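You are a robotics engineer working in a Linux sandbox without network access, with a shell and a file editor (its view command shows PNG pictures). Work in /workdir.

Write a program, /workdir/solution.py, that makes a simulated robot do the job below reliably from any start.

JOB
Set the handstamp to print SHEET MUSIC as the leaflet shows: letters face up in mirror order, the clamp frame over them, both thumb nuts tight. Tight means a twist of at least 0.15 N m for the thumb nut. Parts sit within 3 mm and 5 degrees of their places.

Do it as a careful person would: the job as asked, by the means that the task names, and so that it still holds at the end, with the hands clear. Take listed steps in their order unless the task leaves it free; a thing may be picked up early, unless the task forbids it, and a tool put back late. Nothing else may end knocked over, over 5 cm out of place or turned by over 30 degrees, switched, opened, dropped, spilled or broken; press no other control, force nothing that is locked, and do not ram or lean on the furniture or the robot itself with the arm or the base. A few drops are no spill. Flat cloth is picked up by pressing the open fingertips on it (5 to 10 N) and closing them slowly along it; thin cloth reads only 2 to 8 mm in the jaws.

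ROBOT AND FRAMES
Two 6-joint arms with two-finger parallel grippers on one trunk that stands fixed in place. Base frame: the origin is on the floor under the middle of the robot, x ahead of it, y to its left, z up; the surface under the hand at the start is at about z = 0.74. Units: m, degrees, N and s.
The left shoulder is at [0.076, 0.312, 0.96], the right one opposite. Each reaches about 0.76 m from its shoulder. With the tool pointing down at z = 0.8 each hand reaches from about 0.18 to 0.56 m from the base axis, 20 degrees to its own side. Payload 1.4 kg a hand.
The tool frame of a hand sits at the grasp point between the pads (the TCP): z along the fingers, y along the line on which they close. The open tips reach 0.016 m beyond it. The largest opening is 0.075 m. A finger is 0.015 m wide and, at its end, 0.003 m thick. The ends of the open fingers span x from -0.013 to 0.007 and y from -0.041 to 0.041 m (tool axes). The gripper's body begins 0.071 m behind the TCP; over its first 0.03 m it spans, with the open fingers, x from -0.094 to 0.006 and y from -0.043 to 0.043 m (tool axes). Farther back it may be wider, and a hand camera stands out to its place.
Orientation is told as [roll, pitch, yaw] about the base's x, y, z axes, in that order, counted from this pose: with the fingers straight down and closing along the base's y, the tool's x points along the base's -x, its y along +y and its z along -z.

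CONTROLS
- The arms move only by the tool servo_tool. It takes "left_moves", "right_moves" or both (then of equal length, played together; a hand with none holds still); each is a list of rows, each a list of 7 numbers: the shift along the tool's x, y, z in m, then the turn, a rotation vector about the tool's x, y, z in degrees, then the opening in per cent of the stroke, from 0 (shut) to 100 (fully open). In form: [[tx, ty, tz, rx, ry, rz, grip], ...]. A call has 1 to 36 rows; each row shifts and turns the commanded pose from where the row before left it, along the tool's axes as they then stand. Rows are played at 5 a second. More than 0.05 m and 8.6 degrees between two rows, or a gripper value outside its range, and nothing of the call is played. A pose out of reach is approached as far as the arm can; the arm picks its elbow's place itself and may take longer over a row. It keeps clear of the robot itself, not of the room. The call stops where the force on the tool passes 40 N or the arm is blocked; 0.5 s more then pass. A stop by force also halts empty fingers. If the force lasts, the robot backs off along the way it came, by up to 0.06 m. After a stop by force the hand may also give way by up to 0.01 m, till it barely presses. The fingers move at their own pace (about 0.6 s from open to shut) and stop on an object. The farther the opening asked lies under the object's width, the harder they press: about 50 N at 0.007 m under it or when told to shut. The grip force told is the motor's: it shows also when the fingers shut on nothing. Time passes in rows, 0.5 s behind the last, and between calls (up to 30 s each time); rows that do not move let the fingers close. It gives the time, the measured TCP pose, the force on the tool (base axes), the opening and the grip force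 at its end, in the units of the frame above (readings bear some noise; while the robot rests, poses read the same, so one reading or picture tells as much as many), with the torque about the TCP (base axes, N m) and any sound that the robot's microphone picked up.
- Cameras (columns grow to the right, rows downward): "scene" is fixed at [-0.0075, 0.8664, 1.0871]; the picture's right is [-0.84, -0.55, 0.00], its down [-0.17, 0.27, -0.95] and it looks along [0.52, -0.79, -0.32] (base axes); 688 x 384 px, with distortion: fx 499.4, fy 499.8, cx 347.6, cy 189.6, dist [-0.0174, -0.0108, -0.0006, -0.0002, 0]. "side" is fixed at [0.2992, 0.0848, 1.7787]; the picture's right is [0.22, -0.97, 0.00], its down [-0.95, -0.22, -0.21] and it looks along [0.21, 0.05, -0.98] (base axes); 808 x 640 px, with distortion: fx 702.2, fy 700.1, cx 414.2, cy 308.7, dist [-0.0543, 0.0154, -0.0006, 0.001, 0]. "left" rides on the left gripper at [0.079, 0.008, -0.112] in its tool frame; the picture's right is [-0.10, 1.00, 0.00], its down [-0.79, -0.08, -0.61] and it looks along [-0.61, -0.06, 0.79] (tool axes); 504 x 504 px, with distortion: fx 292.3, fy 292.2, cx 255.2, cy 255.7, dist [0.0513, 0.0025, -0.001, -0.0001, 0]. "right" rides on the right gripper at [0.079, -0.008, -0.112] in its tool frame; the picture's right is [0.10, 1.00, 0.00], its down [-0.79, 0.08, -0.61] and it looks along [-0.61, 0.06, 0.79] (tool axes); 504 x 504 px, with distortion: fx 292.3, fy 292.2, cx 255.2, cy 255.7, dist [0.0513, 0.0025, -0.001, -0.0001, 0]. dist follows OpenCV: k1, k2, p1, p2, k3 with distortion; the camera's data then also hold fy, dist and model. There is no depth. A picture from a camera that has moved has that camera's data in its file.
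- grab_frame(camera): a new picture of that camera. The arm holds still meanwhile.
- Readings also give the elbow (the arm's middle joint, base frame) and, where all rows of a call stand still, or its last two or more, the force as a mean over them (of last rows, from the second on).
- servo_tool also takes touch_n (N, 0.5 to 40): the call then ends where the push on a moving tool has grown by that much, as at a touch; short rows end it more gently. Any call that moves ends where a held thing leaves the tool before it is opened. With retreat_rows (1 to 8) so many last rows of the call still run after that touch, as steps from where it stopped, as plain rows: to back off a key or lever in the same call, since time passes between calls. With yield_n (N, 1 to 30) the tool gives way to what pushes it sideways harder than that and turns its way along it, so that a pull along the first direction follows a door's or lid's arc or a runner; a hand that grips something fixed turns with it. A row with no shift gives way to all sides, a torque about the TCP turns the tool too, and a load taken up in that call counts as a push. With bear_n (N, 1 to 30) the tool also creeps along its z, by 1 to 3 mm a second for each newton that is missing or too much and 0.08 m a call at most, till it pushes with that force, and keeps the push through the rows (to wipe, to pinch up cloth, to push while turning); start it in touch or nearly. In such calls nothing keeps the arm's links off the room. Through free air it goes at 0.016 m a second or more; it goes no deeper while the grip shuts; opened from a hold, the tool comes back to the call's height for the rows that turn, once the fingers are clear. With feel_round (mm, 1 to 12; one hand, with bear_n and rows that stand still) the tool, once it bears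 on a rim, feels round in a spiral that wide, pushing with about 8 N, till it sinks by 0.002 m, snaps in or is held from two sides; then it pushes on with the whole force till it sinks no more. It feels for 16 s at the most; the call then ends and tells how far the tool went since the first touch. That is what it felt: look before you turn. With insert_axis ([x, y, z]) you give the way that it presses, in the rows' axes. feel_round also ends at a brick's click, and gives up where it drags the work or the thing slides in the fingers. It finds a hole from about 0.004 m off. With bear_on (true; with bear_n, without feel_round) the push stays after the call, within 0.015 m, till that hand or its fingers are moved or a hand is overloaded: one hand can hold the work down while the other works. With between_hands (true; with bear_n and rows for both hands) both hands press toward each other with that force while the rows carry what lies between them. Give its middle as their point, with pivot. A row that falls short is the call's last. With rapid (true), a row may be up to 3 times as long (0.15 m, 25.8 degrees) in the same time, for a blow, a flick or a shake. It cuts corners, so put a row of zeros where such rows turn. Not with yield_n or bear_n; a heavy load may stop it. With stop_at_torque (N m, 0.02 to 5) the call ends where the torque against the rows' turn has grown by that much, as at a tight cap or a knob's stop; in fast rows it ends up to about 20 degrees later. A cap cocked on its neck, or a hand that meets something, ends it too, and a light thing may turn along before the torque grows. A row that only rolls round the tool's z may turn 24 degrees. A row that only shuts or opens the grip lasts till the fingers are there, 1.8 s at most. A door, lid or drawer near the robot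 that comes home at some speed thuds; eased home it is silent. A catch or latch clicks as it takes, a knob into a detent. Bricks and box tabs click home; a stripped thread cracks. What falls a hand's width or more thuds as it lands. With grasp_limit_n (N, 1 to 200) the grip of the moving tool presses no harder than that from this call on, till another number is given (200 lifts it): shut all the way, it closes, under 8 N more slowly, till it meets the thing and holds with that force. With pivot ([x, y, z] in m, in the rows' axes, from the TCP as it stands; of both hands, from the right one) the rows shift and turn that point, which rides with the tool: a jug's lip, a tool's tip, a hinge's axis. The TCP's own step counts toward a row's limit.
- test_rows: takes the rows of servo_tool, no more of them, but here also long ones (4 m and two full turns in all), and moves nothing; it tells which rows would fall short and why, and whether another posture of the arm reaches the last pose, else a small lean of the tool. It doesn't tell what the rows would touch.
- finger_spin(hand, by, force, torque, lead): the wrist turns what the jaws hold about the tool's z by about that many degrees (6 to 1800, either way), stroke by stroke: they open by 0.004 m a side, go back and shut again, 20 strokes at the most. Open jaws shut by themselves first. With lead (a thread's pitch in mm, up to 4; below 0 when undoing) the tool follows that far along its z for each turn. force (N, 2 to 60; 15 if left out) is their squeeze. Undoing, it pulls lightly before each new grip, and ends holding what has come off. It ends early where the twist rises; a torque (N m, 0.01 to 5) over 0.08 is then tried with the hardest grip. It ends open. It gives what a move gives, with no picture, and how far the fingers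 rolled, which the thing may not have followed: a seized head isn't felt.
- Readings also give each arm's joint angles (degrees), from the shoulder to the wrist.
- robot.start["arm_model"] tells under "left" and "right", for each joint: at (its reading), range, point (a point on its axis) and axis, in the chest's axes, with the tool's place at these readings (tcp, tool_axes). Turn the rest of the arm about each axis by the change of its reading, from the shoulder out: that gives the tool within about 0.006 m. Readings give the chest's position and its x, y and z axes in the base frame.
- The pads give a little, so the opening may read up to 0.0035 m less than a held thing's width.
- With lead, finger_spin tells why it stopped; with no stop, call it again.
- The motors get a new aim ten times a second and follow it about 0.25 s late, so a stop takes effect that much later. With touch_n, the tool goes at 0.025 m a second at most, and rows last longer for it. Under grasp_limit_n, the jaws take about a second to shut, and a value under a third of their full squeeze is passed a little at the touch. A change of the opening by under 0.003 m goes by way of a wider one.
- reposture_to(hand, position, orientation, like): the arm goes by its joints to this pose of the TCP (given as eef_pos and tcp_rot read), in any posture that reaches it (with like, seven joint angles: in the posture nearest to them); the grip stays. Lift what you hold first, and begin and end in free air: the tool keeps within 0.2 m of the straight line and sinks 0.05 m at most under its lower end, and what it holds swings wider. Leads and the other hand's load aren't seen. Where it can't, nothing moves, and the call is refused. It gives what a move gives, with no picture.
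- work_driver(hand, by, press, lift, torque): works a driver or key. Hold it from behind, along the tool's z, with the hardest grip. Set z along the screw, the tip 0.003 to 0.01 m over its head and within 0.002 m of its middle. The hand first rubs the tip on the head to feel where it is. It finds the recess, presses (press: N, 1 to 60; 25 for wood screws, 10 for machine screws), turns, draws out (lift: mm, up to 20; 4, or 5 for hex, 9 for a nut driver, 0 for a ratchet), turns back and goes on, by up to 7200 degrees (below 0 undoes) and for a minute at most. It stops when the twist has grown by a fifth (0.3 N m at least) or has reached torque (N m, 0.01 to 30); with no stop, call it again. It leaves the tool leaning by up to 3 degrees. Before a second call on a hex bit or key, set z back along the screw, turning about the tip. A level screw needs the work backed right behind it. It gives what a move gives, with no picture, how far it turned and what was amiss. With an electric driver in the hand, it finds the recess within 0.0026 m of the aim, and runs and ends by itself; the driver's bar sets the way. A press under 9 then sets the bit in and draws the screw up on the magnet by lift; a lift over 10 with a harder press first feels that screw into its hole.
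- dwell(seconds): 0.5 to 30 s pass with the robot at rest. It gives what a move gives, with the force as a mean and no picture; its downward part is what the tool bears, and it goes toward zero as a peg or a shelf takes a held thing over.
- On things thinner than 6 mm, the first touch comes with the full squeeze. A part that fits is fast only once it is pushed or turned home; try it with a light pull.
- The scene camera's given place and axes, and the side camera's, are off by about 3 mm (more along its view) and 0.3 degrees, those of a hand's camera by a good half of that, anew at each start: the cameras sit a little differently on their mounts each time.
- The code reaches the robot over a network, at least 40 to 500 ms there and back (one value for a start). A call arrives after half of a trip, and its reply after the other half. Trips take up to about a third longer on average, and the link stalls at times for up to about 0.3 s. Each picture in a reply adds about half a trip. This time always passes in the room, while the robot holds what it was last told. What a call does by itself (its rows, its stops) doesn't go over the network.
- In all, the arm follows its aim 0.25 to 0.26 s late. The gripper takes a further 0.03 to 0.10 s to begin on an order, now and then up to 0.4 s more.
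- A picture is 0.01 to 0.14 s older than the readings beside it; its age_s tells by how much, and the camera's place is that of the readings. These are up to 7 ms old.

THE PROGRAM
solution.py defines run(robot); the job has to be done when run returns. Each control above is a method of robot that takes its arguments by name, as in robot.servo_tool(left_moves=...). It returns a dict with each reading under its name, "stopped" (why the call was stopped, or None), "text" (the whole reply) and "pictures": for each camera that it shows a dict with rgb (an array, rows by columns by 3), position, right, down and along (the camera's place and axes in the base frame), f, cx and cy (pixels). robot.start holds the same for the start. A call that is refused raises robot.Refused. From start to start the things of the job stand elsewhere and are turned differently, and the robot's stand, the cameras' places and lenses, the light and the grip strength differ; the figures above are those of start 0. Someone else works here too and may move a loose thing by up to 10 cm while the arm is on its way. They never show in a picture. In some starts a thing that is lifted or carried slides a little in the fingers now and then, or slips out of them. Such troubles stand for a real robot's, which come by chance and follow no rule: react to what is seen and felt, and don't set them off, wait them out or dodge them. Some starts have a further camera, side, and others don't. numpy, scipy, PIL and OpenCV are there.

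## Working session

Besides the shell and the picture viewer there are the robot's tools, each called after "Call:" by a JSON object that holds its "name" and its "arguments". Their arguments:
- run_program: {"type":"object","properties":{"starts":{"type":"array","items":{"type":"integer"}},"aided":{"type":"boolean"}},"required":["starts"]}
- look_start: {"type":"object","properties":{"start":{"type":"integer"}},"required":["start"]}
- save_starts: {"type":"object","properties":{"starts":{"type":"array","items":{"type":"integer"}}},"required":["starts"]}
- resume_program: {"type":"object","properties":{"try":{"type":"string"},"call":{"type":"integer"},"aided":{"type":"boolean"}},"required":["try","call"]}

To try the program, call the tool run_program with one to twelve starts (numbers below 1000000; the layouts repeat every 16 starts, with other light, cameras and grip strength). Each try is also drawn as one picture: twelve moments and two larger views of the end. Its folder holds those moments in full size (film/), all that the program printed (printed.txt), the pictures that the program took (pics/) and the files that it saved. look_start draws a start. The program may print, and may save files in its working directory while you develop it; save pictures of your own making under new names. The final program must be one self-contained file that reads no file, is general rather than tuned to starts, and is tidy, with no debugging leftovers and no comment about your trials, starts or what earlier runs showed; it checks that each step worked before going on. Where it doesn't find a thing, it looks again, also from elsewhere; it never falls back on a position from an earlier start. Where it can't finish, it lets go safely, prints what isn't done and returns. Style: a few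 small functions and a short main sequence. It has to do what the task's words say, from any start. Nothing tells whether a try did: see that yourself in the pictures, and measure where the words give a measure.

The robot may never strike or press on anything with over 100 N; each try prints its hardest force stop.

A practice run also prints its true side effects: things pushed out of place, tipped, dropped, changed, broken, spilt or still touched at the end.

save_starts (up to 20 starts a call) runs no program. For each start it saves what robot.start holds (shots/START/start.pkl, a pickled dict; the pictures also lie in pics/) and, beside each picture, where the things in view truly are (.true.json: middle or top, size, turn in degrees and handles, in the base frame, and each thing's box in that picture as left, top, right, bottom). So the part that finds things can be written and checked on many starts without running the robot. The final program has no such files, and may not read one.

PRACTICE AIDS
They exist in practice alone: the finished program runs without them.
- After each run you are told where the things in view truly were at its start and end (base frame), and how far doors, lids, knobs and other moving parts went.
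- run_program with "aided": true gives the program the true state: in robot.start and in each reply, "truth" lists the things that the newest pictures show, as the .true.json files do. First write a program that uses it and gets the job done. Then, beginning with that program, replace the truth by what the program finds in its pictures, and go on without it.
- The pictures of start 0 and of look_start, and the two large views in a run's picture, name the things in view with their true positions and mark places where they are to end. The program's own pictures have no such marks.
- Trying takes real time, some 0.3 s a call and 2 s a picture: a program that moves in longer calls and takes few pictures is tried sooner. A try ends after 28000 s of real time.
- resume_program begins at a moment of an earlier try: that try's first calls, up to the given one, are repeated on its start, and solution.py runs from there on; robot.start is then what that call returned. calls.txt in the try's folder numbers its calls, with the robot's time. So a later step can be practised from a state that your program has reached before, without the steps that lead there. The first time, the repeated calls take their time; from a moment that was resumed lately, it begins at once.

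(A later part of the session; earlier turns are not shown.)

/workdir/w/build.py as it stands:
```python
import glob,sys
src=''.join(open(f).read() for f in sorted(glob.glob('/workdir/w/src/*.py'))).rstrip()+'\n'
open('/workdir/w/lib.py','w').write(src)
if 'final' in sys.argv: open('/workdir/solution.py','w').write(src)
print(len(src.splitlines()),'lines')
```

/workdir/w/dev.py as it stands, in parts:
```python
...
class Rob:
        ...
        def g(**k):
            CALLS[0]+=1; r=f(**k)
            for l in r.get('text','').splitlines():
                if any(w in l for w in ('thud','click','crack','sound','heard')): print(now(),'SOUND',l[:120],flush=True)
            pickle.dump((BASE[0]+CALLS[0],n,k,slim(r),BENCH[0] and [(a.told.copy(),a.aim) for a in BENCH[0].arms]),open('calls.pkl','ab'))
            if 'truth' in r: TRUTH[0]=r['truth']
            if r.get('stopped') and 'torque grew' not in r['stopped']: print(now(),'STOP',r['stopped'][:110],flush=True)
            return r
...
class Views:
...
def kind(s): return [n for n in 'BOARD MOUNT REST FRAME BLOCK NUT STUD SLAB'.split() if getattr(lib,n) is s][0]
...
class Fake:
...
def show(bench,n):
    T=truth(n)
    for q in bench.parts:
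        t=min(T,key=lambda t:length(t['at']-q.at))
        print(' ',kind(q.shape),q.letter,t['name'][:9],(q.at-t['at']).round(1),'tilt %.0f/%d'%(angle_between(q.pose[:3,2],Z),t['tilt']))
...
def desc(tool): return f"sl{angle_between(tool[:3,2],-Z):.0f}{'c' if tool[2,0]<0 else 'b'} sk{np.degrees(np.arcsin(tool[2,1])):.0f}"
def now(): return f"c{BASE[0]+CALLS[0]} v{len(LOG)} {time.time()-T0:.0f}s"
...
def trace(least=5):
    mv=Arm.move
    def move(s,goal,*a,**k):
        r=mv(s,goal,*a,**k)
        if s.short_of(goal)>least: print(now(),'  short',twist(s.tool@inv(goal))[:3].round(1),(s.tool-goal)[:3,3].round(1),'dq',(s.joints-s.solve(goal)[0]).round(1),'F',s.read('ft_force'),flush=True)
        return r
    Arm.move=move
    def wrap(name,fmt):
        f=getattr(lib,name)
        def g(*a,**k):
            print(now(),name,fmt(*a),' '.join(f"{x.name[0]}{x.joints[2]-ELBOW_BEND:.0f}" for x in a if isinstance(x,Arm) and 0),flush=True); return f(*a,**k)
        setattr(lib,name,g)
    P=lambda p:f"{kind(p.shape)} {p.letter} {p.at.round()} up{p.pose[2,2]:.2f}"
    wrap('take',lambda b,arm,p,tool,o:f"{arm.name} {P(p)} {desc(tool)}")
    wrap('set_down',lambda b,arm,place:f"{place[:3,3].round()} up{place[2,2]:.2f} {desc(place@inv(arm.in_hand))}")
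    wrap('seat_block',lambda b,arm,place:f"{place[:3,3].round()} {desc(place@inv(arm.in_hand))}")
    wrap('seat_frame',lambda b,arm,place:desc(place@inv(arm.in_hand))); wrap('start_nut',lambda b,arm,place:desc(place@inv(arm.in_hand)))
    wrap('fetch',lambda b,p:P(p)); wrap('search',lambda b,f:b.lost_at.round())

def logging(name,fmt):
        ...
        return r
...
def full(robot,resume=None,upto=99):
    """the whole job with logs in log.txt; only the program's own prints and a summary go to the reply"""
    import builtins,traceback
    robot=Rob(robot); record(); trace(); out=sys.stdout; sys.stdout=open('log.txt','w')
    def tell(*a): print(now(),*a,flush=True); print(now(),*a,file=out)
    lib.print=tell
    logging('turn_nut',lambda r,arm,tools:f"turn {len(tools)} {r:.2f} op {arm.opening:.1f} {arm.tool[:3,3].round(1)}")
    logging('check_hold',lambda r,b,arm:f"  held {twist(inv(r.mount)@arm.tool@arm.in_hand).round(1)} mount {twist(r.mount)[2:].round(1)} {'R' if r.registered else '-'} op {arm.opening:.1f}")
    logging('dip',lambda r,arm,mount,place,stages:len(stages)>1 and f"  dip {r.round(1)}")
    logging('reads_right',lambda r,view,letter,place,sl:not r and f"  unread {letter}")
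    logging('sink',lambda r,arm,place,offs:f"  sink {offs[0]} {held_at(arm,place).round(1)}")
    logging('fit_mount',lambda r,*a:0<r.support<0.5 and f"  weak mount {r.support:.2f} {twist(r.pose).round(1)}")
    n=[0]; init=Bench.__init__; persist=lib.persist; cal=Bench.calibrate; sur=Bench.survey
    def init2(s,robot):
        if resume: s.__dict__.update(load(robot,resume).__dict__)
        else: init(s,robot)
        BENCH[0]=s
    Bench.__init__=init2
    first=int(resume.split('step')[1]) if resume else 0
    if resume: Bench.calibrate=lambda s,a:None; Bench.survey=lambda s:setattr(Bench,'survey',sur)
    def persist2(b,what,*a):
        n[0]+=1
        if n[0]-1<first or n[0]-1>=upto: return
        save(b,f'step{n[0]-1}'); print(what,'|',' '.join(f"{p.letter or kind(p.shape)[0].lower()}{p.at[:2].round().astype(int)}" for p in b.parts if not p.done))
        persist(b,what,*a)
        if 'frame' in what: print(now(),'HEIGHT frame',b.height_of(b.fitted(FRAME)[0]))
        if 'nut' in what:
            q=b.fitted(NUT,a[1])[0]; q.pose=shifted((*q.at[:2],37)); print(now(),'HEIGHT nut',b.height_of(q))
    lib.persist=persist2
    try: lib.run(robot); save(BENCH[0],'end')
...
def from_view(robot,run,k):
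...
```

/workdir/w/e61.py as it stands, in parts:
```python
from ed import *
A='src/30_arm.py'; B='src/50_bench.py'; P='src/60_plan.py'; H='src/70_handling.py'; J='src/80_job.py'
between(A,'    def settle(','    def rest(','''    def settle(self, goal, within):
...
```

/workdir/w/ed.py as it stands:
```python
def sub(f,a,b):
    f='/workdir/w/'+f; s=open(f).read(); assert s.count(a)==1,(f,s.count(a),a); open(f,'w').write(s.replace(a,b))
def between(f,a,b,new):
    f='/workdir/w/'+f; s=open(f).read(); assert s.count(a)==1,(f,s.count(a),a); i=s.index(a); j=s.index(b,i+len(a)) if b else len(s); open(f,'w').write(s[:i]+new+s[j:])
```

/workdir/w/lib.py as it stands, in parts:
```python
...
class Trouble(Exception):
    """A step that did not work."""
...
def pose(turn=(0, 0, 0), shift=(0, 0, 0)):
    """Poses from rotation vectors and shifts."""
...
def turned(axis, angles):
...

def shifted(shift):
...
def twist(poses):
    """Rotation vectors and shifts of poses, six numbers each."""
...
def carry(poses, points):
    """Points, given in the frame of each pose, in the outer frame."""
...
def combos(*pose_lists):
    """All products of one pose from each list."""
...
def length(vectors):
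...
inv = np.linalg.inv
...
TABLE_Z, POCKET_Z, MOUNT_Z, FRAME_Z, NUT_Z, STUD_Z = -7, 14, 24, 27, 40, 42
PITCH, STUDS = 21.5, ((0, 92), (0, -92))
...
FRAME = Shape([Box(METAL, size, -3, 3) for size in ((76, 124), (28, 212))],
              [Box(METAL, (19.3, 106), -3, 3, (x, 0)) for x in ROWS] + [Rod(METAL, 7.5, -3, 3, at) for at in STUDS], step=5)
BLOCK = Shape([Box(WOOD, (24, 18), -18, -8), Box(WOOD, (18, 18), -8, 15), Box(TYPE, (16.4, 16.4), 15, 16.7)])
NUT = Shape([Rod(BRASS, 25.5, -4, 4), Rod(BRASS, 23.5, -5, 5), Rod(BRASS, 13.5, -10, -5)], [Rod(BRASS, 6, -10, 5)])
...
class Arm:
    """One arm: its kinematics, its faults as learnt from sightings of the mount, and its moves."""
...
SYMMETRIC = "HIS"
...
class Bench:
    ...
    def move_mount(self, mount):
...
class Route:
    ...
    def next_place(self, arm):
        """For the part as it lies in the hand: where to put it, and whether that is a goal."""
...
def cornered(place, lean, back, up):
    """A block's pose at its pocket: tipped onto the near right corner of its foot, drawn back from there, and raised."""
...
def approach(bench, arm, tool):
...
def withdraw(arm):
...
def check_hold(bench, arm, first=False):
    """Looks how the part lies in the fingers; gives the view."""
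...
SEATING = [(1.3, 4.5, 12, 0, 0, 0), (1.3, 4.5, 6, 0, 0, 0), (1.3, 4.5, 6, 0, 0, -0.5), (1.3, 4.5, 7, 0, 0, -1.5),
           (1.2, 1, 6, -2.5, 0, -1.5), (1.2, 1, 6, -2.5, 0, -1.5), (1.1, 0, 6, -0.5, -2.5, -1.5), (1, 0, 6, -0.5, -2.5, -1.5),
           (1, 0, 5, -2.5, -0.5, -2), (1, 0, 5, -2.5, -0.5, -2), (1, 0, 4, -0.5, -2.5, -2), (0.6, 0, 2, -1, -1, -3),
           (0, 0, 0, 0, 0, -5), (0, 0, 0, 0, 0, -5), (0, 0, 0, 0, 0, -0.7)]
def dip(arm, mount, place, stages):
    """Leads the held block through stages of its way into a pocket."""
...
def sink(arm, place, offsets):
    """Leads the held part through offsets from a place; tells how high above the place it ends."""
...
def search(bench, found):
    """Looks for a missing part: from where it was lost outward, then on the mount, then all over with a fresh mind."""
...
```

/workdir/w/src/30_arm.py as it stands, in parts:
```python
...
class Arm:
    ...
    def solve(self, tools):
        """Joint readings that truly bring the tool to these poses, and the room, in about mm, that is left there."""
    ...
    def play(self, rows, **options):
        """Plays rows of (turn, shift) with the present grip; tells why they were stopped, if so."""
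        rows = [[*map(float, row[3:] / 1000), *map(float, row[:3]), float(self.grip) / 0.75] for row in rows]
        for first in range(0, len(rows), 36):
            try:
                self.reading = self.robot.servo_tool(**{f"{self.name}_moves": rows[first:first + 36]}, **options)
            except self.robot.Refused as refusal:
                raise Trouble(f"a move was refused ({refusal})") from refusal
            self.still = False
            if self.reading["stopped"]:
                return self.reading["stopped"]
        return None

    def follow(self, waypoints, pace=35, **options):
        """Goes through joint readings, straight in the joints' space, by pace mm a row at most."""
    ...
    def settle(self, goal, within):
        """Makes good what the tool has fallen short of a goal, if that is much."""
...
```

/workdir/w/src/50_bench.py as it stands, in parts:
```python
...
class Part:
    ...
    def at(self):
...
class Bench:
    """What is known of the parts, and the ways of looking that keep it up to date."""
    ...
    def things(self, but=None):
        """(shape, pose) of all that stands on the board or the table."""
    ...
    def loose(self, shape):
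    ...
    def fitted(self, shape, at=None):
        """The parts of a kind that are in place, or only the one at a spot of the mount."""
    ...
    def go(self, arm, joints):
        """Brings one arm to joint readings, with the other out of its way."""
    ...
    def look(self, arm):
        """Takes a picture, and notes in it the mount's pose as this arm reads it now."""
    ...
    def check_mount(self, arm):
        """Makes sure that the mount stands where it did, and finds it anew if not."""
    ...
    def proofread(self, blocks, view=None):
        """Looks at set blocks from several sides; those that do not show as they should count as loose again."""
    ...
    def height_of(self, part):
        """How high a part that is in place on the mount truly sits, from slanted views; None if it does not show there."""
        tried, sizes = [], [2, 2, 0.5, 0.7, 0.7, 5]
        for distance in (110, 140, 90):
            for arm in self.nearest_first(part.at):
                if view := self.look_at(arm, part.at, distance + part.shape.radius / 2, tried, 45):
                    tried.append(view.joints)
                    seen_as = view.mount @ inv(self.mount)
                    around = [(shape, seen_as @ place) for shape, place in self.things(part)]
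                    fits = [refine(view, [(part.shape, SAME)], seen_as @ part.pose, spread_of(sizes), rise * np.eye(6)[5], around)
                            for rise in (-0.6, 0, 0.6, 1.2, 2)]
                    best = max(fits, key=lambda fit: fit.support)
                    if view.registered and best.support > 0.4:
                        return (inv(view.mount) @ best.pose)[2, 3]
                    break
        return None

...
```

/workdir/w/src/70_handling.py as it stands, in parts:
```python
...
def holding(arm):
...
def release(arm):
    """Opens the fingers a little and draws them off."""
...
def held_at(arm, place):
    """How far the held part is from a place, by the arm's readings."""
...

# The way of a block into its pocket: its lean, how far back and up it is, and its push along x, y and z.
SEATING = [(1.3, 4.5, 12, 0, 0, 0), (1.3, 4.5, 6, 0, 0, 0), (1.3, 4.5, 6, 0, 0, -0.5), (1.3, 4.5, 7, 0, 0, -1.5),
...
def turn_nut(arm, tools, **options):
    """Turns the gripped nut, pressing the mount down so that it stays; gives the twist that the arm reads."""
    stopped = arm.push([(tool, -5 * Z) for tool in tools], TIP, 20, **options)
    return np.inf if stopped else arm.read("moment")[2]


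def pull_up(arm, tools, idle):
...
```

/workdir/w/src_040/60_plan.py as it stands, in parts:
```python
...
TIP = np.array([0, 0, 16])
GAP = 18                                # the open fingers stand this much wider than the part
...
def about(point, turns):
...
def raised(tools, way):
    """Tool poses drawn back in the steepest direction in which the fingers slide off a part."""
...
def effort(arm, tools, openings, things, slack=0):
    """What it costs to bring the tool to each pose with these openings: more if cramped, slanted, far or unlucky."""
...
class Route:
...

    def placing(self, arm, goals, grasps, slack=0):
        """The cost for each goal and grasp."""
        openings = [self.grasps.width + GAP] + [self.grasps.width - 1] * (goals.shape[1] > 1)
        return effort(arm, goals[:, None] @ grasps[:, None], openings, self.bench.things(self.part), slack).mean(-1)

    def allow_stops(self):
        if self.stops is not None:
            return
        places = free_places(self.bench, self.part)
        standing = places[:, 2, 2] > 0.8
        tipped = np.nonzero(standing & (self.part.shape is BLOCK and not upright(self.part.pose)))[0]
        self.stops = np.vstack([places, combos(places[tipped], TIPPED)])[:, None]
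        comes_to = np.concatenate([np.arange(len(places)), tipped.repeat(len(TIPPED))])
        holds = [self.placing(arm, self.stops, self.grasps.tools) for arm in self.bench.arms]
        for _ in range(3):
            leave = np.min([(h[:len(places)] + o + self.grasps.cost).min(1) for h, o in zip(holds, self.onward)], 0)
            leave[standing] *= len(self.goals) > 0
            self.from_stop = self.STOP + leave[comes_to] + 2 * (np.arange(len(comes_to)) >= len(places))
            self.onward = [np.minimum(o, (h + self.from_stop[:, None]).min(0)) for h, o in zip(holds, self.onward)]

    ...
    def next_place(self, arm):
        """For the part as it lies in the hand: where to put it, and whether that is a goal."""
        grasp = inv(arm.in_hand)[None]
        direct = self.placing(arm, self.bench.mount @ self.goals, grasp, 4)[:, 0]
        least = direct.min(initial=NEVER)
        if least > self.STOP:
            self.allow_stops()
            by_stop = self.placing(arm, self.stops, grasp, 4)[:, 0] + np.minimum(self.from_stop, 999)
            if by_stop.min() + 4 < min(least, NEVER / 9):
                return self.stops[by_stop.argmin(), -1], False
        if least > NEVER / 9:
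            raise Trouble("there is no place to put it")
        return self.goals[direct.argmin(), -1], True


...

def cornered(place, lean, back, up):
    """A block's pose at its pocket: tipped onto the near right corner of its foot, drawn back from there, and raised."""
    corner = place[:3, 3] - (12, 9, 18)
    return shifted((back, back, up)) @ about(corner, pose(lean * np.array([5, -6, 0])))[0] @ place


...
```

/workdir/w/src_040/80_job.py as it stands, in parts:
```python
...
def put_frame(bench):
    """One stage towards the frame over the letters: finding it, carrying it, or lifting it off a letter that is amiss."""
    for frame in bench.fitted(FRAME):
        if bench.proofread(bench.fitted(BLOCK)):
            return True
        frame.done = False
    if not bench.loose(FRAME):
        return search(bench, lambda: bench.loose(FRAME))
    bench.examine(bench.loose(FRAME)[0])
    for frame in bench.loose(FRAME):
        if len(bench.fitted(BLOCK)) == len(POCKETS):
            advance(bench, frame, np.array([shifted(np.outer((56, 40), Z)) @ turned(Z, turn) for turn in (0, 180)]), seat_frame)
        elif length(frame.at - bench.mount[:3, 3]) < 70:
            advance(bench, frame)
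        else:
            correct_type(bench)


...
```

Call:
{"name": "resume_program", "arguments": {"try": "040_start17", "call": 127, "aided": true}}

```text
start 17: the program ran to its end; ended at 325 s after 72 calls; force stops 0; side effects: letter sheet is still touched; picture: runs/043_start17/film.png
truly, at the start (base frame, m): letter s block middle [0.342, 0.037, 0.758], turned 118.0 degrees; letter h block middle [0.524, 0.247, 0.765], turned -23.0 degrees; letter e block middle [0.378, -0.035, 0.758], turned 10.0 degrees; letter e block middle [0.707, -0.005, 0.758], turned 106.0 degrees; letter t block middle [0.623, 0.335, 0.765], turned 88.0 degrees; letter m block middle [0.396, 0.277, 0.758], turned -44.0 degrees; letter u block middle [0.574, -0.258, 0.765], turned 118.0 degrees; letter s block middle [0.648, -0.316, 0.765], turned -177.0 degrees; letter i block middle [0.371, 0.194, 0.758], turned 88.0 degrees; letter c block middle [0.501, -0.146, 0.765], turned -35.0 degrees; clamp frame middle [0.637, 0.0, 0.764], turned -90.0 degrees; thumb nut middle [0.517, 0.366, 0.751], turned -169.0 degrees; thumb nut middle [0.507, -0.355, 0.754], turned 75.0 degrees; stamp mount middle [0.535, 0.0, 0.768], turned -90.0 degrees; stamp project board middle [0.565, 0.0, 0.743], turned -90.0 degrees; frame rest middle [0.637, 0.0, 0.754], turned -90.0 degrees
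truly, at the end (base frame, m): letter s block middle [0.552, -0.046, 0.826], turned 90.0 degrees; letter h block middle [0.524, 0.247, 0.765], turned -23.0 degrees; letter e block middle [0.378, -0.035, 0.758], turned 10.0 degrees; letter e block middle [0.707, -0.005, 0.758], turned 106.0 degrees; letter t block middle [0.623, 0.335, 0.765], turned 88.0 degrees; letter m block middle [0.396, 0.277, 0.758], turned -44.0 degrees; letter u block middle [0.574, -0.258, 0.765], turned 118.0 degrees; letter s block middle [0.648, -0.316, 0.765], turned -177.0 degrees; letter i block middle [0.371, 0.194, 0.758], turned 88.0 degrees; letter c block middle [0.501, -0.146, 0.765], turned -35.0 degrees; clamp frame middle [0.637, 0.0, 0.764], turned -90.0 degrees; thumb nut middle [0.517, 0.366, 0.751], turned -169.0 degrees; thumb nut middle [0.507, -0.355, 0.754], turned 75.0 degrees; stamp mount middle [0.533, -0.002, 0.768], turned -90.0 degrees; stamp project board middle [0.565, 0.0, 0.743], turned -90.0 degrees; frame rest middle [0.637, 0.0, 0.754], turned -90.0 degrees
truly, parts that move: closet door slides from 0 (shut) to 880 (open) mm: 880 at the start, 880 to 880 on the way, 880 at the end
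-42.  43.] yaw 181.0 tilt 11 m[535.   0.]
(1.2, 1, 6, -2.5, 0, -1.5) want [ 18.6 -44.   40.2] read [ 18.3 -39.7  42.1] [ 6.4 -7.   0.1] true [ 21. -43.  43.] yaw 180.0 tilt 10 m[535.   0.]
(1, 0, 6, -0.5, -2.5, -1.5) want [ 18.  -44.7  39.9] read [ 16.9 -46.7  37.3] [ 5.  -5.7 -0.2] true [ 18. -44.  38.] yaw 180.0 tilt 9 m[535.  -1.]
(1, 0, 4, -0.5, -2.5, -2) want [ 18.  -44.7  37.9] read [ 19.9 -46.8  40.6] [ 4.7 -6.3 -0.3] true [ 19. -45.  41.] yaw 180.0 tilt 9 m[535.  -1.]
(1.3, 4.5, 12, 0, 0, 0) want [ 21.9 -40.7  46.4] read [ 21.8 -40.2  45.9] [ 6.6 -7.7 -0.1] true [ 23. -41.  46.] yaw 180.0 tilt 11 m[535.  -1.]
(1.3, 4.5, 6, 0, 0, 0) want [ 21.9 -40.7  40.4] read [ 22.1 -40.1  42.9] [ 6.7 -7.8 -0.1] true [ 23. -40.  43.] yaw 180.0 tilt 11 m[535.  -1.]
(1.3, 4.5, 6, 0, 0, -0.5) want [ 21.9 -40.7  40.4] read [ 22.3 -39.9  42.8] [ 6.6 -8.  -0.1] true [ 23. -40.  43.] yaw 180.0 tilt 11 m[535.  -1.]
(1.3, 4.5, 7, 0, 0, -1.5) want [ 21.9 -40.7  41.4] read [ 22.3 -39.8  42.6] [ 6.7 -8.1 -0.1] true [ 23. -40.  43.] yaw 180.0 tilt 12 m[535.  -1.]
(1.2, 1, 6, -2.5, 0, -1.5) want [ 18.6 -44.   40.2] read [ 20.1 -39.5  42.2] [ 6.8 -7.8  0.1] true [ 22. -41.  43.] yaw 180.0 tilt 11 m[535.  -1.]
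(1.2, 1, 6, -2.5, 0, -1.5) want [ 18.6 -44.   40.2] read [ 19.8 -39.6  42.1] [ 6.7 -7.7  0. ] true [ 22. -41.  43.] yaw 180.0 tilt 11 m[535.  -1.]
(1.1, 0, 6, -0.5, -2.5, -1.5) want [ 17.8 -44.8  40. ] read [ 17.6 -48.1  36.8] [ 4.9 -6.3 -0.4] true [ 18. -45.  37.] yaw 180.0 tilt 9 m[535.  -1.]
(1, 0, 6, -0.5, -2.5, -1.5) want [ 18.  -44.7  39.9] read [ 17.6 -48.   36.7] [ 4.7 -6.1 -0.3] true [ 18. -45.  37.] yaw 180.0 tilt 9 m[535.  -1.]
(1, 0, 5, -2.5, -0.5, -2) want [ 18.  -44.7  38.9] read [ 15.6 -43.9  34.1] [ 4.9 -5.7 -0.1] true [ 18. -45.  35.] yaw 180.0 tilt 9 m[535.  -1.]
(1, 0, 5, -2.5, -0.5, -2) want [ 18.  -44.7  38.9] read [ 15.5 -43.9  34.1] [ 4.9 -5.7 -0.1] true [ 18. -45.  35.] yaw 180.0 tilt 9 m[535.  -1.]
(1, 0, 4, -0.5, -2.5, -2) want [ 18.  -44.7  37.9] read [ 17.9 -48.2  33.6] [ 4.4 -5.8 -0.2] true [ 19. -45.  34.] yaw 180.0 tilt 8 m[534.  -1.]
(0.6, 0, 2, -1, -1, -3) want [ 18.8 -44.   35.2] read [ 16.5 -45.9  32.8] [ 2.6 -3.2 -0.1] true [ 20. -44.  33.] yaw 180.0 tilt 5 m[533.  -2.]
(0, 0, 0, 0, 0, -5) want [ 20. -43.  32.] read [ 17.2 -43.7  31.2] [ 0.   0.3 -0. ] true [ 21. -43.  32.] yaw 180.0 tilt 1 m[533.  -2.]
(0, 0, 0, 0, 0, -5) want [ 20. -43.  32.] read [ 17.2 -43.6  31.3] [ 0.   0.3 -0. ] true [ 21. -43.  32.] yaw 180.0 tilt 1 m[533.  -2.]
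```

```bash
cat > /workdir/solution.py <<'EOF'
import os; os.environ['OMP_NUM_THREADS']='1'
import sys; sys.path.insert(0,'/workdir/w')
from dev import *
def run(robot):
    run,k=('040_start17',37) if abs(robot.start['t']-Views('040_start17')[37]['reading']['t'])<3 else ('040_start14',39)
    robot=Rob(robot); b=from_view(robot,run,k); arm=[a for a in b.arms if a.load][0]; arm.still=False
    check_hold(b,arm,True); place=shifted((20,-43,32)); b.fitted=lambda s,at=None:[]
    place=min((place,place@turned(Z,180)),key=lambda p:-arm.solve(p@inv(arm.in_hand))[1]); print(run,desc(place@inv(arm.in_hand)))
    def start(off):
        approach(b, arm, b.mount @ cornered(place, 1.3, 4.5, 8) @ inv(arm.in_hand))
        mount = shifted(off)@check_hold(b, arm).mount
        arm.move(mount @ cornered(place, 1.3, 4.5, 20) @ inv(arm.in_hand), 10); return mount
    PRESS=[(0.6, 0, 2, -1, -1, -3),(0, 0, 0, 0, 0, -5), (0, 0, 0, 0, 0, -5)]
    def A(m): return [dip(arm,m,place,SEATING[:-1])[2]]
    def cyc(touch,cycles):
        def f(m):
            zs=[dip(arm,m,place,touch)[2]]
            for push,w,up in cycles:
                zs.append(dip(arm,m,place,[(1.2,0,up,-0.5,-push,-w)]*2)[2])
                zs.append(dip(arm,m,place,[(1.2,0,up,-push,-0.5,-w)]*2)[2])
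                if zs[-1]<6: break
            return zs+[dip(arm,m,place,PRESS)[2]]
        return f
    V=dict(A=A,B=cyc(SEATING[:4],[(2.5,1.5,6),(2.5,1.5,5),(3.5,1.5,5),(3.5,2,4)]),C=cyc(SEATING[:3],[(2.5,.7,6),(2.5,1,5),(3,1.5,5),(3.5,1.5,4)]))
    out={k:[] for k in V}
    for off in [(0,0,0),(1.5,1.5,0),(-1.5,-1.5,0),(1.5,-1.5,-1.5),(-1.5,1.5,1.5),(0,0,-2)]:
        for k,f in V.items():
            m=start(off); zs=f(m); out[k].append(' '.join('%.0f'%z for z in zs)); dip(arm,m,place,SEATING[-1:]); sink(arm,m@place,[(0,0,6),(0,0,14)]); withdraw(arm)
            b.move_mount(inv(shifted(off))@m)
    for k in V: print(k,' | '.join(out[k]))
    print(twist(b.mount))
EOF
```

```text
(no output)
```

Call:
{"name": "resume_program", "arguments": {"try": "040_start17", "call": 127}}

```text
start 17: the program ran to its end; ended at 711 s after 245 calls; force stops 0; side effects: letter sheet is still touched; picture: runs/044_start17/film.png
truly, at the start (base frame, m): letter s block middle [0.342, 0.037, 0.758], turned 118.0 degrees; letter h block middle [0.524, 0.247, 0.765], turned -23.0 degrees; letter e block middle [0.378, -0.035, 0.758], turned 10.0 degrees; letter e block middle [0.707, -0.005, 0.758], turned 106.0 degrees; letter t block middle [0.623, 0.335, 0.765], turned 88.0 degrees; letter m block middle [0.396, 0.277, 0.758], turned -44.0 degrees; letter u block middle [0.574, -0.258, 0.765], turned 118.0 degrees; letter s block middle [0.648, -0.316, 0.765], turned -177.0 degrees; letter i block middle [0.371, 0.194, 0.758], turned 88.0 degrees; letter c block middle [0.501, -0.146, 0.765], turned -35.0 degrees; clamp frame middle [0.637, 0.0, 0.764], turned -90.0 degrees; thumb nut middle [0.517, 0.366, 0.751], turned -169.0 degrees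; thumb nut middle [0.507, -0.355, 0.754], turned 75.0 degrees; stamp mount middle [0.535, 0.0, 0.768], turned -90.0 degrees; stamp project board middle [0.565, 0.0, 0.743], turned -90.0 degrees; frame rest middle [0.637, 0.0, 0.754], turned -90.0 degrees
truly, at the end (base frame, m): letter s block middle [0.549, -0.05, 0.826], turned 88.0 degrees; letter h block middle [0.524, 0.246, 0.765], turned -23.0 degrees; letter e block middle [0.378, -0.035, 0.758], turned 10.0 degrees; letter e block middle [0.707, -0.005, 0.758], turned 106.0 degrees; letter t block middle [0.623, 0.334, 0.765], turned 88.0 degrees; letter m block middle [0.396, 0.277, 0.758], turned -44.0 degrees; letter u block middle [0.574, -0.259, 0.765], turned 118.0 degrees; letter s block middle [0.648, -0.317, 0.765], turned -177.0 degrees; letter i block middle [0.371, 0.194, 0.758], turned 88.0 degrees; letter c block middle [0.501, -0.147, 0.765], turned -35.0 degrees; clamp frame middle [0.637, -0.001, 0.764], turned -90.0 degrees; thumb nut middle [0.517, 0.367, 0.75], turned -168.0 degrees; thumb nut middle [0.507, -0.356, 0.754], turned 75.0 degrees; stamp mount middle [0.531, -0.007, 0.768], turned -92.0 degrees; stamp project board middle [0.565, -0.001, 0.743], turned -90.0 degrees; frame rest middle [0.637, -0.001, 0.754], turned -90.0 degrees
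040_start17 sl26c sk0
A 9 | 9 | 8 | 10 | -2 | 10
B 10 9 9 9 6 5 3 -1 | 11 9 9 9 8 9 8 4 2 -1 | 11 9 8 7 7 6 5 -0 | 11 11 10 11 10 10 9 4 4 1 | 9 8 7 6 5 -2 | 12 11 9 7 6 1
C 11 9 9 9 8 8 6 4 3 -1 | 11 9 8 5 4 -1 | 10 9 7 7 6 -1 | 12 11 10 10 10 10 10 10 9 10 | 10 8 6 6 6 -2 | 12 12 9 7 6 1
[ 0.    0.   -1.55 -2.21 -6.99  0.  ]
```

Call:
{"name": "resume_program", "arguments": {"try": "040_start14", "call": 135}}

```text
start 14: the program ran to its end; ended at 998 s after 387 calls; force stops 0; side effects: letter music is still touched; picture: runs/045_start14/film.png
truly, at the start (base frame, m): letter s block middle [0.396, -0.066, 0.758], turned 177.0 degrees; letter h block middle [0.486, 0.477, 0.749], turned -160.0 degrees; letter e block middle [0.522, -0.122, 0.765], turned -126.0 degrees; letter e block middle [0.417, -0.016, 0.758], turned -42.0 degrees; letter t block middle [0.721, 0.216, 0.758], turned 146.0 degrees; letter m block middle [0.45, 0.325, 0.765], turned 69.0 degrees; letter u block middle [0.608, -0.057, 0.765], turned 154.0 degrees; letter s block middle [0.629, -0.241, 0.765], turned -108.0 degrees; letter i block middle [0.416, 0.104, 0.758], turned 156.0 degrees; letter c block middle [0.469, -0.222, 0.765], turned -62.0 degrees; clamp frame middle [0.637, 0.1, 0.764], turned -90.0 degrees; thumb nut middle [0.695, 0.379, 0.75], turned -14.0 degrees; thumb nut middle [0.325, -0.055, 0.747], turned -173.0 degrees; stamp mount middle [0.535, 0.1, 0.768], turned -90.0 degrees
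truly, at the end (base frame, m): letter s block middle [0.396, -0.066, 0.758], turned 177.0 degrees; letter h block middle [0.486, 0.477, 0.749], turned -160.0 degrees; letter e block middle [0.522, -0.123, 0.765], turned -126.0 degrees; letter e block middle [0.417, -0.016, 0.758], turned -42.0 degrees; letter t block middle [0.721, 0.216, 0.758], turned 146.0 degrees; letter m block middle [0.451, 0.324, 0.765], turned 69.0 degrees; letter u block middle [0.608, -0.058, 0.765], turned 154.0 degrees; letter s block middle [0.559, 0.051, 0.826], turned -90.0 degrees; letter i block middle [0.416, 0.104, 0.758], turned 156.0 degrees; letter c block middle [0.469, -0.223, 0.765], turned -62.0 degrees; clamp frame middle [0.637, 0.099, 0.764], turned -90.0 degrees; thumb nut middle [0.695, 0.379, 0.75], turned -15.0 degrees; thumb nut middle [0.325, -0.055, 0.747], turned -173.0 degrees; stamp mount middle [0.536, 0.095, 0.768], turned -90.0 degrees; stamp project board middle [0.565, 0.099, 0.743], turned -90.0 degrees; frame rest middle [0.637, 0.099, 0.754], turned -90.0 degrees
truly, parts that move: closet door slides from 0 (shut) to 880 (open) mm: 880 at the start, 880 to 880 on the way, 880 at the end
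040_start14 sl40c sk-0
A 0 | 6 | 10 | 11 | -1 | 12
B 11 10 10 9 9 9 5 0 | 11 10 10 10 10 9 9 9 9 10 | 11 10 10 9 9 9 4 -0 | 13 12 12 12 12 12 11 11 11 12 | 10 8 8 8 8 8 8 7 7 8 | 13 13 12 12 12 12 12 12 11 12
C 11 11 10 10 10 10 10 10 9 10 | 12 11 11 10 10 10 10 10 10 8 | 12 10 10 10 10 9 10 9 9 10 | 12 12 12 12 12 11 11 11 11 11 | 10 8 7 4 3 -1 | 13 13 12 12 12 12 11 12 11 12
[ 0.    0.   -0.39  1.83 -4.63  0.  ]
```

```bash
cd /workdir/w
cat > t66.py <<'EOF'
import re
from dev import *
rows=[]
for f in sorted(glob.glob('/workdir/runs/040_*/log.txt')):
    V=Views(f.split('/')[3]); arm=None
    for l in open(f):
        w=l.split()
        if len(w)>4 and w[3]=='seat_block':
            e=V[int(w[1][1:])]; a=Arm(Fake,e['name']); a.stand=e['stand']; a.faults=e['faults']; a.reading=e['reading']
            T=a.tool; cur=dict(run=f.split('/')[3][9:],call=w[0],arm=e['name'][0],at=[float(x) for x in re.search(r'\[(.*?)\]',l).group(1).split()][:2],z=np.degrees(np.arcsin(T[:2,2])).round(),close='xy'[int(abs(T[1,1])>.7)],ok=[]); rows.append(cur)
        if len(w)>4 and w[3]=='dip': cur['ok'].append(int(float(re.search(r'\[(.*?)\]',l).group(1).split()[2])<5))
for close in 'xy':
    print('closing',close)
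    s=sorted([r for r in rows if r['close']==close],key=lambda r:r['z'][int(close=='x')])
    print('  '.join(f"{r['arm']}{r['z'][int(close=='x')]:.0f}{'F' if r['at'][1]==-43 else ''}:{''.join(map(str,r['ok']))}" for r in s))
EOF
OMP_NUM_THREADS=1 python3 t66.py
```

```text
closing x
l-46:1  l-43:1  l-41F:1  l-39:01  l-38F:1  l-38:1  l-34:1  l-34:01  l-31:1  l-29:1  l-29:1  l-28:01  l-28:1  l-28:1  l-28:1  l-20:1  l-20:1  l-20:1  l-19F:1  l-19:1  l-19:1  l-19:1  l-19:1  l-15:1  l-14:1  l-14:1  l-12:1  l-11:1  l-9F:1  l-9:1  l-8:1  l-3:1  l-3:1  l-3:1  l-2:1  l-2:1  l-2:1  l-2:1  l-2:1  l-2:1  l-0:1  l1F:1  l2:1  l2:1  l2:01  l2:1  l2:1  l2:1  l2:1  l2:1  l2:1  l2:1  l2:1  l2:1  l3:1  l3:1  l3:1  l3:1  l3:1  l3:1  l3:1  l3:1  l3:1  l3F:1  l3:1  l3:1  l3:1  l4:1  l5:1  l6F:1  l7:1  l7:1  l7:1  l7:1  l7:1  l8:1  l8:1  l8:1  l8:1  l8:1  l8:1  l11:1  l11:1  l12:1  l12:1  l12:1  l13:1  l14:1  l15F:1  r17:1  r23:1  l23:1  r26:1  r26:1  r27:1  r27:1  r28:1  r29:1  r29:1  r32:1  r47F:1
closing y
l8F:1  l9F:1  l9F:1  l18F:1  r22F:1  l23F:1  r29F:1  l29F:1  l29F:01  l33F:01  r33F:1  r34F:000  l37F:1  r38F:1  r38F:1  l38F:1  l42F:000  r48F:000  l51F:000
```

```bash
cd /workdir/w; cat > e62.py <<'EOF'
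from ed import *
A='src/30_arm.py'; B='src/50_bench.py'; P='src/60_plan.py'; H='src/70_handling.py'; J='src/80_job.py'
between(P,'def cornered(',None,'''def foot_corner(place, side):
    """The right corner of a block's foot on the near (-1) or the far (1) side."""
    return place[:3, 3] + (12 * side, -9, -18)


def cornered(place, side, lean, back, up):
    """A block's pose at its pocket: tipped onto a corner of its foot, drawn back from the pocket's corner, and raised."""
    return shifted((-side * back, back, up)) @ about(foot_corner(place, side), pose(lean * np.array([5, 6 * side, 0])))[0] @ place


def pocket_goals(letter, at):
    places = combos(shifted((*at, POCKET_Z + 18)), turned(Z, (0, 180) if letter in SYMMETRIC else (0,)))
    return np.array([[cornered(place, side, 1.2, 4.5, 8), cornered(place, side, 1, 0, 4), place]
                     for place in places for side in (-1, 1)])


''')
between(P,'    def placing(','    def allow_stops','''    def placing(self, arm, goals, grasps, slack=0):
        """The cost for each goal and grasp. A part that leans on its way slides best where the fingers point."""
        tools, opening = goals[:, None] @ grasps[:, None], self.grasps.width + GAP
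        if goals.shape[1] == 1:
            return effort(arm, tools, [opening], self.bench.things(self.part), slack)[..., 0]
        against = np.maximum(-goals[:, :1, 0, 2] * tools[..., -1, 0, 2], 0)
        return effort(arm, tools, [opening, self.grasps.width - 1], self.bench.things(self.part), slack).mean(-1) + 80 * against

''')
sub(P,'''        """For the part as it lies in the hand: where to put it, and whether that is a goal."""''','''        """For the part as it lies in the hand: a goal and True, or else a stop on the table and False."""''')
sub(P,'return self.goals[direct.argmin(), -1], True','return self.goals[direct.argmin()], True')
between(H,'# The way of a block into its pocket','TWIST = ','''# Stages of a block's way into its pocket: its lean, how far back and up it is, and its push sideways (x, y) and down.
TOUCH = [(1.3, 4.5, 12, 0, 0, 0), (1.3, 4.5, 6, 0, 0, 0), (1.3, 4.5, 6, 0, 0, 0.5), (1.3, 4.5, 7, 0, 0, 1.5)]
SLIDES = [[(1.2, 0, up, 0.5, push, down), (1.2, 0, up, push, 0.5, down)]
          for push, down, up in ((2.5, 1.5, 6), (2.5, 1.5, 8), (3, 1.5, 5), (3.5, 1, 9), (3.5, 2, 4))]
PRESS = [(0.6, 0, 2, 1, 1, 3), (0, 0, 0, 0, 0, 5), (0, 0, 0, 0, 0, 5)]
EASE = [(0, 0, 0, 0, 0, 0.7)]


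def dip(arm, mount, place, side, stages):
    """Leads the held block through stages of its way into a pocket; tells how far from its place it ends."""
    corner = carry(arm.in_hand @ inv(place), [foot_corner(place, side)])[0]
    arm.push([(mount @ cornered(place, side, *stage[:3]) @ inv(arm.in_hand), mount[:3, :3] * (side, -1, -1) @ stage[3:])
              for stage in stages], corner, 8)
    return held_at(arm, mount @ place)


def seat_block(bench, arm, goal):
    """Dips a corner of the block's foot into the pocket, slides it into the pocket's corner and presses it home."""
    block, place, side = arm.load, goal[-1], np.sign(goal[0, 0, 2])
    for aside in ((0, 0, 0), (0, 0, 1.5), (-1.5 * side, 1.5, -0.5)):
        approach(bench, arm, bench.mount @ goal[0] @ inv(arm.in_hand))
        view = check_hold(bench, arm)
        mount = shifted(aside) @ view.mount
        arm.move(mount @ cornered(place, side, 1.3, 4.5, 20) @ inv(arm.in_hand), 10)
        dip(arm, mount, place, side, TOUCH)
        for slide in SLIDES:
            if [dip(arm, mount, place, side, [stage] * 2) for stage in slide][-1][2] < 6:
                break
        pressed = dip(arm, mount, place, side, PRESS)
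        dip(arm, mount, place, side, EASE)
        if holding(arm) and length(pressed[:2]) < 7 and -8 < pressed[2] < 5:
            block.pose, block.done = bench.mount @ place, True
            release(arm)
            return bench.proofread([block], bench.look(arm))
        withdraw(arm)
        if not view.registered:
            bench.check_mount(arm)
    raise Trouble("it did not go into its pocket")


def sink(arm, place, offsets, weight=0):
    """Leads the held part through offsets from a place, pressing down by a weight; tells how high above it ends."""
    arm.push([(shifted(offset) @ place @ inv(arm.in_hand), -weight * Z) for offset in offsets], TIP, 4)
    return held_at(arm, place)[2]


def shake(height, way):
    return [(way * x, way * y, height) for x, y in ((1, 0), (1, 0), (-1, 0), (-1, 0), (0, 1), (0, 1), (0, -1), (0, -1), (0, 0))]


def lower_frame(arm, goal):
    """Lowers the frame by steps, and shakes it lightly off any ledge; tells whether it is down round the blocks."""
    sink(arm, goal, [(0, 0, 29)])
    for height, passed in ((23, 24.5), (19, 21.5), (13, 15.5), (8, 13)):
        reached = sink(arm, goal, [(0, 0, height)])
        for way in (3, 5, 7):
            if reached > passed:
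                reached = sink(arm, goal, shake(height, way))
        if reached > passed + 1.5:
            return False
    sink(arm, goal, [(0, 0, 3)])
    return True


def seat_frame(bench, arm, goal):
    """Brings the frame over the blocks and onto the studs, and lets it go."""
    frame, place = arm.load, shifted((FRAME_Z - goal[-1, 2, 3]) * Z) @ goal[-1]
    approach(bench, arm, bench.mount @ place @ inv(arm.in_hand))
    arm.move(shifted(34 * Z) @ bench.mount @ place @ inv(arm.in_hand), 10)
    for _ in range(4):
        seen = check_hold(bench, arm).mount @ place
        if lower_frame(arm, seen):
            check_hold(bench, arm)
            if carry(arm.tool @ arm.in_hand, [(0, y, -3) for _, y in STUDS])[:, 2].max() < STUD_Z + 2:
                frame.pose, frame.done = bench.mount @ place, True
                return release(arm)
        sink(arm, seen, [(0, 0, held_at(arm, seen)[2]), (0, 0, 36)])
    raise Trouble("it did not go over the blocks")


def start_nut(bench, arm, goal):
    """Touches the nut to the stud, looks how far off it is and tries anew, until it slides onto the stud's tip."""
    nut, place = arm.load, goal[-1]
    approach(bench, arm, bench.mount @ place @ inv(arm.in_hand))
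    arm.move(shifted(24 * Z) @ bench.mount @ place @ inv(arm.in_hand), 10)
    for _ in range(12):
        seen = check_hold(bench, arm).mount @ place
        error = held_at(arm, seen)
        if length(error[:2]) < 2.5 and error[2] < 2.5:
            nut.pose, nut.done = bench.mount @ place, True
            return release(arm)
        if error[2] < 12:
            arm.move(shifted((12 - error[2]) * Z) @ arm.tool)
        hover = shifted(10 * Z) @ seen @ inv(arm.in_hand)
        arm.move(hover, 10)
        arm.settle(hover, 1.5)
        sink(arm, seen, [(0, 0, 6)])
        if sink(arm, seen, [(0, 0, 4)] * 2, 0.7) > 2:
            sink(arm, seen, shake(4, 2), 0.7)
        sink(arm, seen, [(0, 0, 2), (0, 0, 0)], 1)
    raise Trouble("it did not go onto its stud")


''')
between(J,'    for frame in bench.fitted(FRAME):','    if not bench.loose(FRAME):','''    for frame in bench.fitted(FRAME):
        if bench.proofread(bench.fitted(BLOCK)) and bench.height_of(frame) < FRAME_Z + 4:
            return True
        frame.done = False
''')
sub(B,'''from slanted views; None if it does not show there."""''','''from slanted views; infinite if it does not show."""''')
sub(B,'''                    break
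        return None
''','''                    break
        return np.inf
''')
sub('dev.py','''lambda r,arm,mount,place,stages:len(stages)>1 and f"  dip {r.round(1)}")''','''lambda r,arm,mount,place,side,stages:stages is not EASE and (f"  dip {r.round(1)}" if stages is PRESS else f"    slide {r.round(1)}"))''')
sub('dev.py','''lambda b,arm,place:f"{place[:3,3].round()} {desc(place@inv(arm.in_hand))}")
    wrap('seat_frame',lambda b,arm,place:desc(place@inv(arm.in_hand))); wrap('start_nut',lambda b,arm,place:desc(place@inv(arm.in_hand)))''','''lambda b,arm,g:f"{g[-1][:3,3].round()} side{np.sign(g[0,0,2]):.0f} zx{(g[-1]@inv(arm.in_hand))[0,2]:.2f} {desc(g[-1]@inv(arm.in_hand))}")
    wrap('seat_frame',lambda b,arm,g:desc(g[-1]@inv(arm.in_hand))); wrap('start_nut',lambda b,arm,g:desc(g[-1]@inv(arm.in_hand)))''')
sub('dev.py','''lambda r,arm,place,offs:f"  sink {offs[0]}''','''lambda r,arm,place,offs,w=0:f"  sink {np.round(offs[0])}''')
sub('dev.py',"""        if 'frame' in what: print(now(),'HEIGHT frame',b.height_of(b.fitted(FRAME)[0]))
        if 'nut' in what:
            q=b.fitted(NUT,a[1])[0]; q.pose=shifted((*q.at[:2],37)); print(now(),'HEIGHT nut',b.height_of(q))
""","")
sub('dev.py',"    logging('fit_mount',lambda r,*a:0<r.support<0.5","    ho=Bench.height_of; Bench.height_of=lambda s,p:(lambda h:(print(now(),'HEIGHT',kind(p.shape),round(h,1)),h)[1])(ho(s,p))\n    logging('fit_mount',lambda r,*a:0<r.support<0.4")
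EOF
python3 e62.py; python3 build.py; cat t22.py; sed -n '/step12/,$p' ../runs/040_start20/log.txt | grep "turn " | awk '{printf "%s:%s ",$5,$6}'
```

```text
1705 lines
from dev import *
import json
def world(n,dx=0):
    b=Bench(type('R',(),{'start':{**Fake.start,'left_opening':.075,'right_opening':.075}})); T=truth(n)
    m=[t for t in T if t['name']=='stamp mount'][0]
    for a in b.arms: a.stand=shifted(-1000*np.array([m['centre'][0]+dx/1000,m['centre'][1],.747]))@a.shoulder
    for t in T:
        g=ground(t['at'][None])[0]; at=np.array([*t['at'][:2],g])
        if 'letter' in t['name']:
            rest=RESTING[BLOCK][{0:0,90:1,97:2}[t['tilt']]]
            b.parts.append(Part(BLOCK,shifted(at)@turned(Z,t['yaw']+90)@rest,t['name'][7].upper()))
        elif 'nut' in t['name']: b.parts.append(Part(NUT,shifted(at)@RESTING[NUT][0]))
    return b
if __name__=='__main__':
  for n in map(int,sys.argv[1:]):
    b=world(n); print('== layout',n,b.arms[0].stand[:3,3]); t0=time.time(); allo=[]
    jobs=[(l,pocket_goals(l,at)) for l,at in POCKETS]+[('F',np.array([shifted(np.outer((56, 40), Z)) @ turned(Z, turn) for turn in (0, 180)]))]+[('N',shifted(np.array([*at,NUT_Z]) + np.outer((20, 6), Z))[None]) for at in STUDS]
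    for letter,goals in jobs:
        p=b.loose(FRAME)[0] if letter=='F' else min(b.loose(NUT),key=lambda p:length(p.at-goals[0,-1,:3,3])) if letter=='N' else [p for p in b.parts if p.letter==letter and not p.done][0]; out=[]
        try:
            for k in range(5):
                r=Route(b,p,goals); first=r.first_pick()
                if not first:
                    m=max(long_reach(b,a,p,44 if p.shape is NUT or upright(p.pose) else 58)[0] for a in b.arms); out.append(f'fetch{m:.0f}'); p.pose=at_rest(p.shape,free_spots(b,p)[0]@shifted(-p.at)@p.pose); continue
                arm,tool,g=first; arm.load=p; arm.in_hand=inv(g)
                P,goal=r.next_place(arm); arm.load=None; t2=P@g; p.pose=P if goal else at_rest(p.shape,P)
                e=lambda T:f"{arm.solve(T)[0][2]-ELBOW_BEND:.0f}"
                out.append(f"{arm.name[0]}{desc(tool).split()[0][2:]}/{e(tool)}>{desc(t2).split()[0][2:]}/{e(t2)}")
                if goal: break
        except Trouble as e: out.append('FAIL '+str(e)); p.pose=goals[0,-1]; arm.load=None
        if letter=='F': p.pose=shifted(27*Z)
        p.done=True; allo.append(letter+':'+','.join(out))
        if letter=='N':
            p.pose=shifted((*p.at[:2],NUT_Z)); a,s=plan_stroke(b,p); allo.append(f"st{a.name[0]}{len(s)}{desc(s[0]).split()[0]}/{(a.solve(s)[0][:,2]-ELBOW_BEND).min():.0f}")
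    print(' '.join(allo),round(time.time()-t0),flush=True)
8:0.04 8:0.03 8:0.08 8:0.09 8:0.06 8:0.03 8:0.02 8:0.05 8:0.04 8:0.06 8:0.07 8:0.04 8:0.05 8:inf 1:0.32 1:0.30 1:0.38 1:0.44 8:0.05 8:0.03 8:0.05 8:0.06 8:0.03 8:0.07 8:0.03 8:0.04 8:0.04 8:0.06 8:0.06 8:0.02 8:0.06 8:inf 1:0.19 1:0.24 1:0.32 1:0.35 1:0.43 
```

```bash
cd /workdir/w; python3 - <<'EOF'
from ed import *
sub('t22.py',"P,goal=r.next_place(arm); arm.load=None;","P,goal=r.next_place(arm); sd='' if not goal else ' +-'[int(np.sign(round(P[0,0,2],3)))]; P=P[-1] if goal else P; arm.load=None;")
sub('t22.py','''/{e(t2)}")''','''/{e(t2)}{sd.strip()}")''')
sub('src/70_handling.py','''            release(arm)
            return True
        else:''','''            release(arm)
            if NUT_Z + 2.5 < bench.height_of(nut) < np.inf:
                raise Trouble("it resists before it is down on the frame")
            return True
        else:''')
EOF
python3 build.py; export OMP_NUM_THREADS=1; (python3 t22.py 1 4 6 8 > o1.txt &  python3 t22.py 12 14 2 11 > o2.txt; wait); cat o1.txt o2.txt
```

```text
1707 lines
== layout 1 [-475.  300.  213.]
S:r15b/49>15b/29- H:l45c/107>45c/30- E:l40c/85>40c/27- E:fetch5,l0c/46>0c/74,l20b/97>20b/29- T:l22b/43>15b/29- M:l35c/124>35c/35- U:r20c/41>20c/31- S:r26c/25>25c/32- I:l25c/109>25c/39- C:l40c/41>40c/58- F:r22b/22>15b/48 N:l9b/62>5b/29 stl33sl20c/29 N:r5b/61>5b/42 str33sl20c/29 6
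== layout 4 [-475.  100.  213.]
S:l5b/60>5b/39- H:l0c/76>0c/39- E:l25c/30>20c/28- E:l20c/113>20c/42- T:l41c/36>40c/42- M:l0c/52>0c/45- U:l0c/107>0c/60- S:r0c/44>0c/52,l0c/73>0c/61- I:l5c/71>5c/61- C:l45c/25>45c/106,l0c/59>0c/63- F:l16c/36>0c/53 N:l5c/71>5c/40 stl33sl10c/53 N:fetch6,l5b/52>5b/45 stl33sl20c/33 6
== layout 6 [-475.  200.  213.]
S:l30c/81>30c/27- H:l35c/70>35c/38- E:r0c/67>0c/49,l5b/66>5b/31- E:l5b/65>5b/35- T:fetch10,r30b/73>44c/126,l5b/60>5b/38- M:l46c/39>45c/88+ U:r15c/39>15c/94,l5b/60>5b/51- S:r35c/112>39b/80,l5b/69>5b/54- I:l40c/37>40c/64+ C:l2b/70>2b/60,l27b/58>54c/113,l5b/46>5b/59- F:l16c/32>0c/50 N:l5b/37>5b/54 stl33sl10c/46 N:fetch7,l20b/60>20b/35 stl25sl30c/25 43
== layout 8 [-475.  250.  213.]
S:r5c/59>5c/106,l35b/49>55c/47- H:l20b/77>20b/31- E:r55c/20>55c/56,l15b/75>15b/30- E:l35c/107>35c/36- T:l35c/46>35c/39- M:l25c/46>25c/35- U:l55c/17>55c/102,l20b/90>20b/54+ S:l10b/75>10b/50- I:l20c/40>20c/45- C:l28b/26>15b/59- F:l18b/28>8b/49 N:l8c/101>0c/45 stl33sl10c/38 N:r10b/41>10b/36 str29sl30c/26 14
== layout 12 [-475.  300.  213.]
S:r30c/73>30c/50+ H:l25b/30>25b/24- E:r9c/89>5c/73,l30b/79>60c/50- E:l40c/123>40c/33- T:l22b/50>59c/117,l15b/38>15b/29- M:l34c/25>30c/39- U:l57c/23>55c/63- S:l32b/105>49c/107,l25c/63>25c/32- I:l25c/87>25c/39- C:r0c/68>0c/38,l15b/85>15b/53- F:r22b/22>15b/48 N:l20c/39>20c/53 stl33sl20c/29 N:r50c/30>50c/99 str33sl20c/29 26
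== layout 14 [-475.  200.  213.]
S:l35c/76>35c/63+ H:fetch10,l30b/104>60c/53- E:l24b/26>5b/30- E:l25c/81>25c/35- T:l50c/26>50c/91,l5b/83>5b/38- M:l15c/89>15c/35- U:r31c/33>30c/72,l5b/83>5b/51- S:r9b/30>5b/75,l5b/67>5b/54- I:l5b/57>5b/57- C:l45c/29>45c/66+ F:l16c/32>0c/50 N:l40c/35>40c/96 stl33sl10c/46 N:l25c/92>25c/43 stl25sl30c/25 15
== layout 2 [-425.  250.  213.]
S:r25c/40>25c/47+ H:l20c/103>20c/40- E:r0c/83>0c/77,l15b/62>15b/58+ E:l10b/80>10b/58- T:l5b/112>5b/58- M:l40c/31>34b/64,l10c/62>10c/39- U:r0c/58>0c/74,r15c/90>15c/34- S:r20c/56>20c/34- I:l10b/57>10b/73+ C:r29c/44>25c/24- F:l11b/40>8b/71 N:r35c/65>35c/37 stl33sl0c/41 N:l20c/61>20c/38 str33sl10c/40 15
== layout 11 [-425.  350.  213.]
S:r5c/57>5c/39- H:l35c/35>35c/31- E:l0c/60>0c/82,r10c/48>10c/32- E:l30c/107>30c/38- T:l20c/40>20c/67,r20c/94>20c/33- M:fetch9,l30b/91>44c/118,r0c/83>0c/53- U:r17b/29>5b/39- S:r0c/65>0c/39- I:l20c/85>20c/43- C:r35b/103>55c/42,r10c/48>10c/39- F:r11b/40>8b/71 N:l0c/65>0c/45 stl33sl10c/40 N:r0c/89>0c/55 str33sl0c/41 32
```

```bash
cd /workdir; cat > /workdir/solution.py <<'EOF'
import os; os.environ['OMP_NUM_THREADS']='1'
import sys; sys.path.insert(0,'/workdir/w')
from dev import *
def run(robot):
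    lib.tighten=lambda b,n:True
    full(robot,resume='040_start14/step12')
    print(''.join(l[:130] for l in open('log.txt')))
EOF
```

```text
(no output)
```

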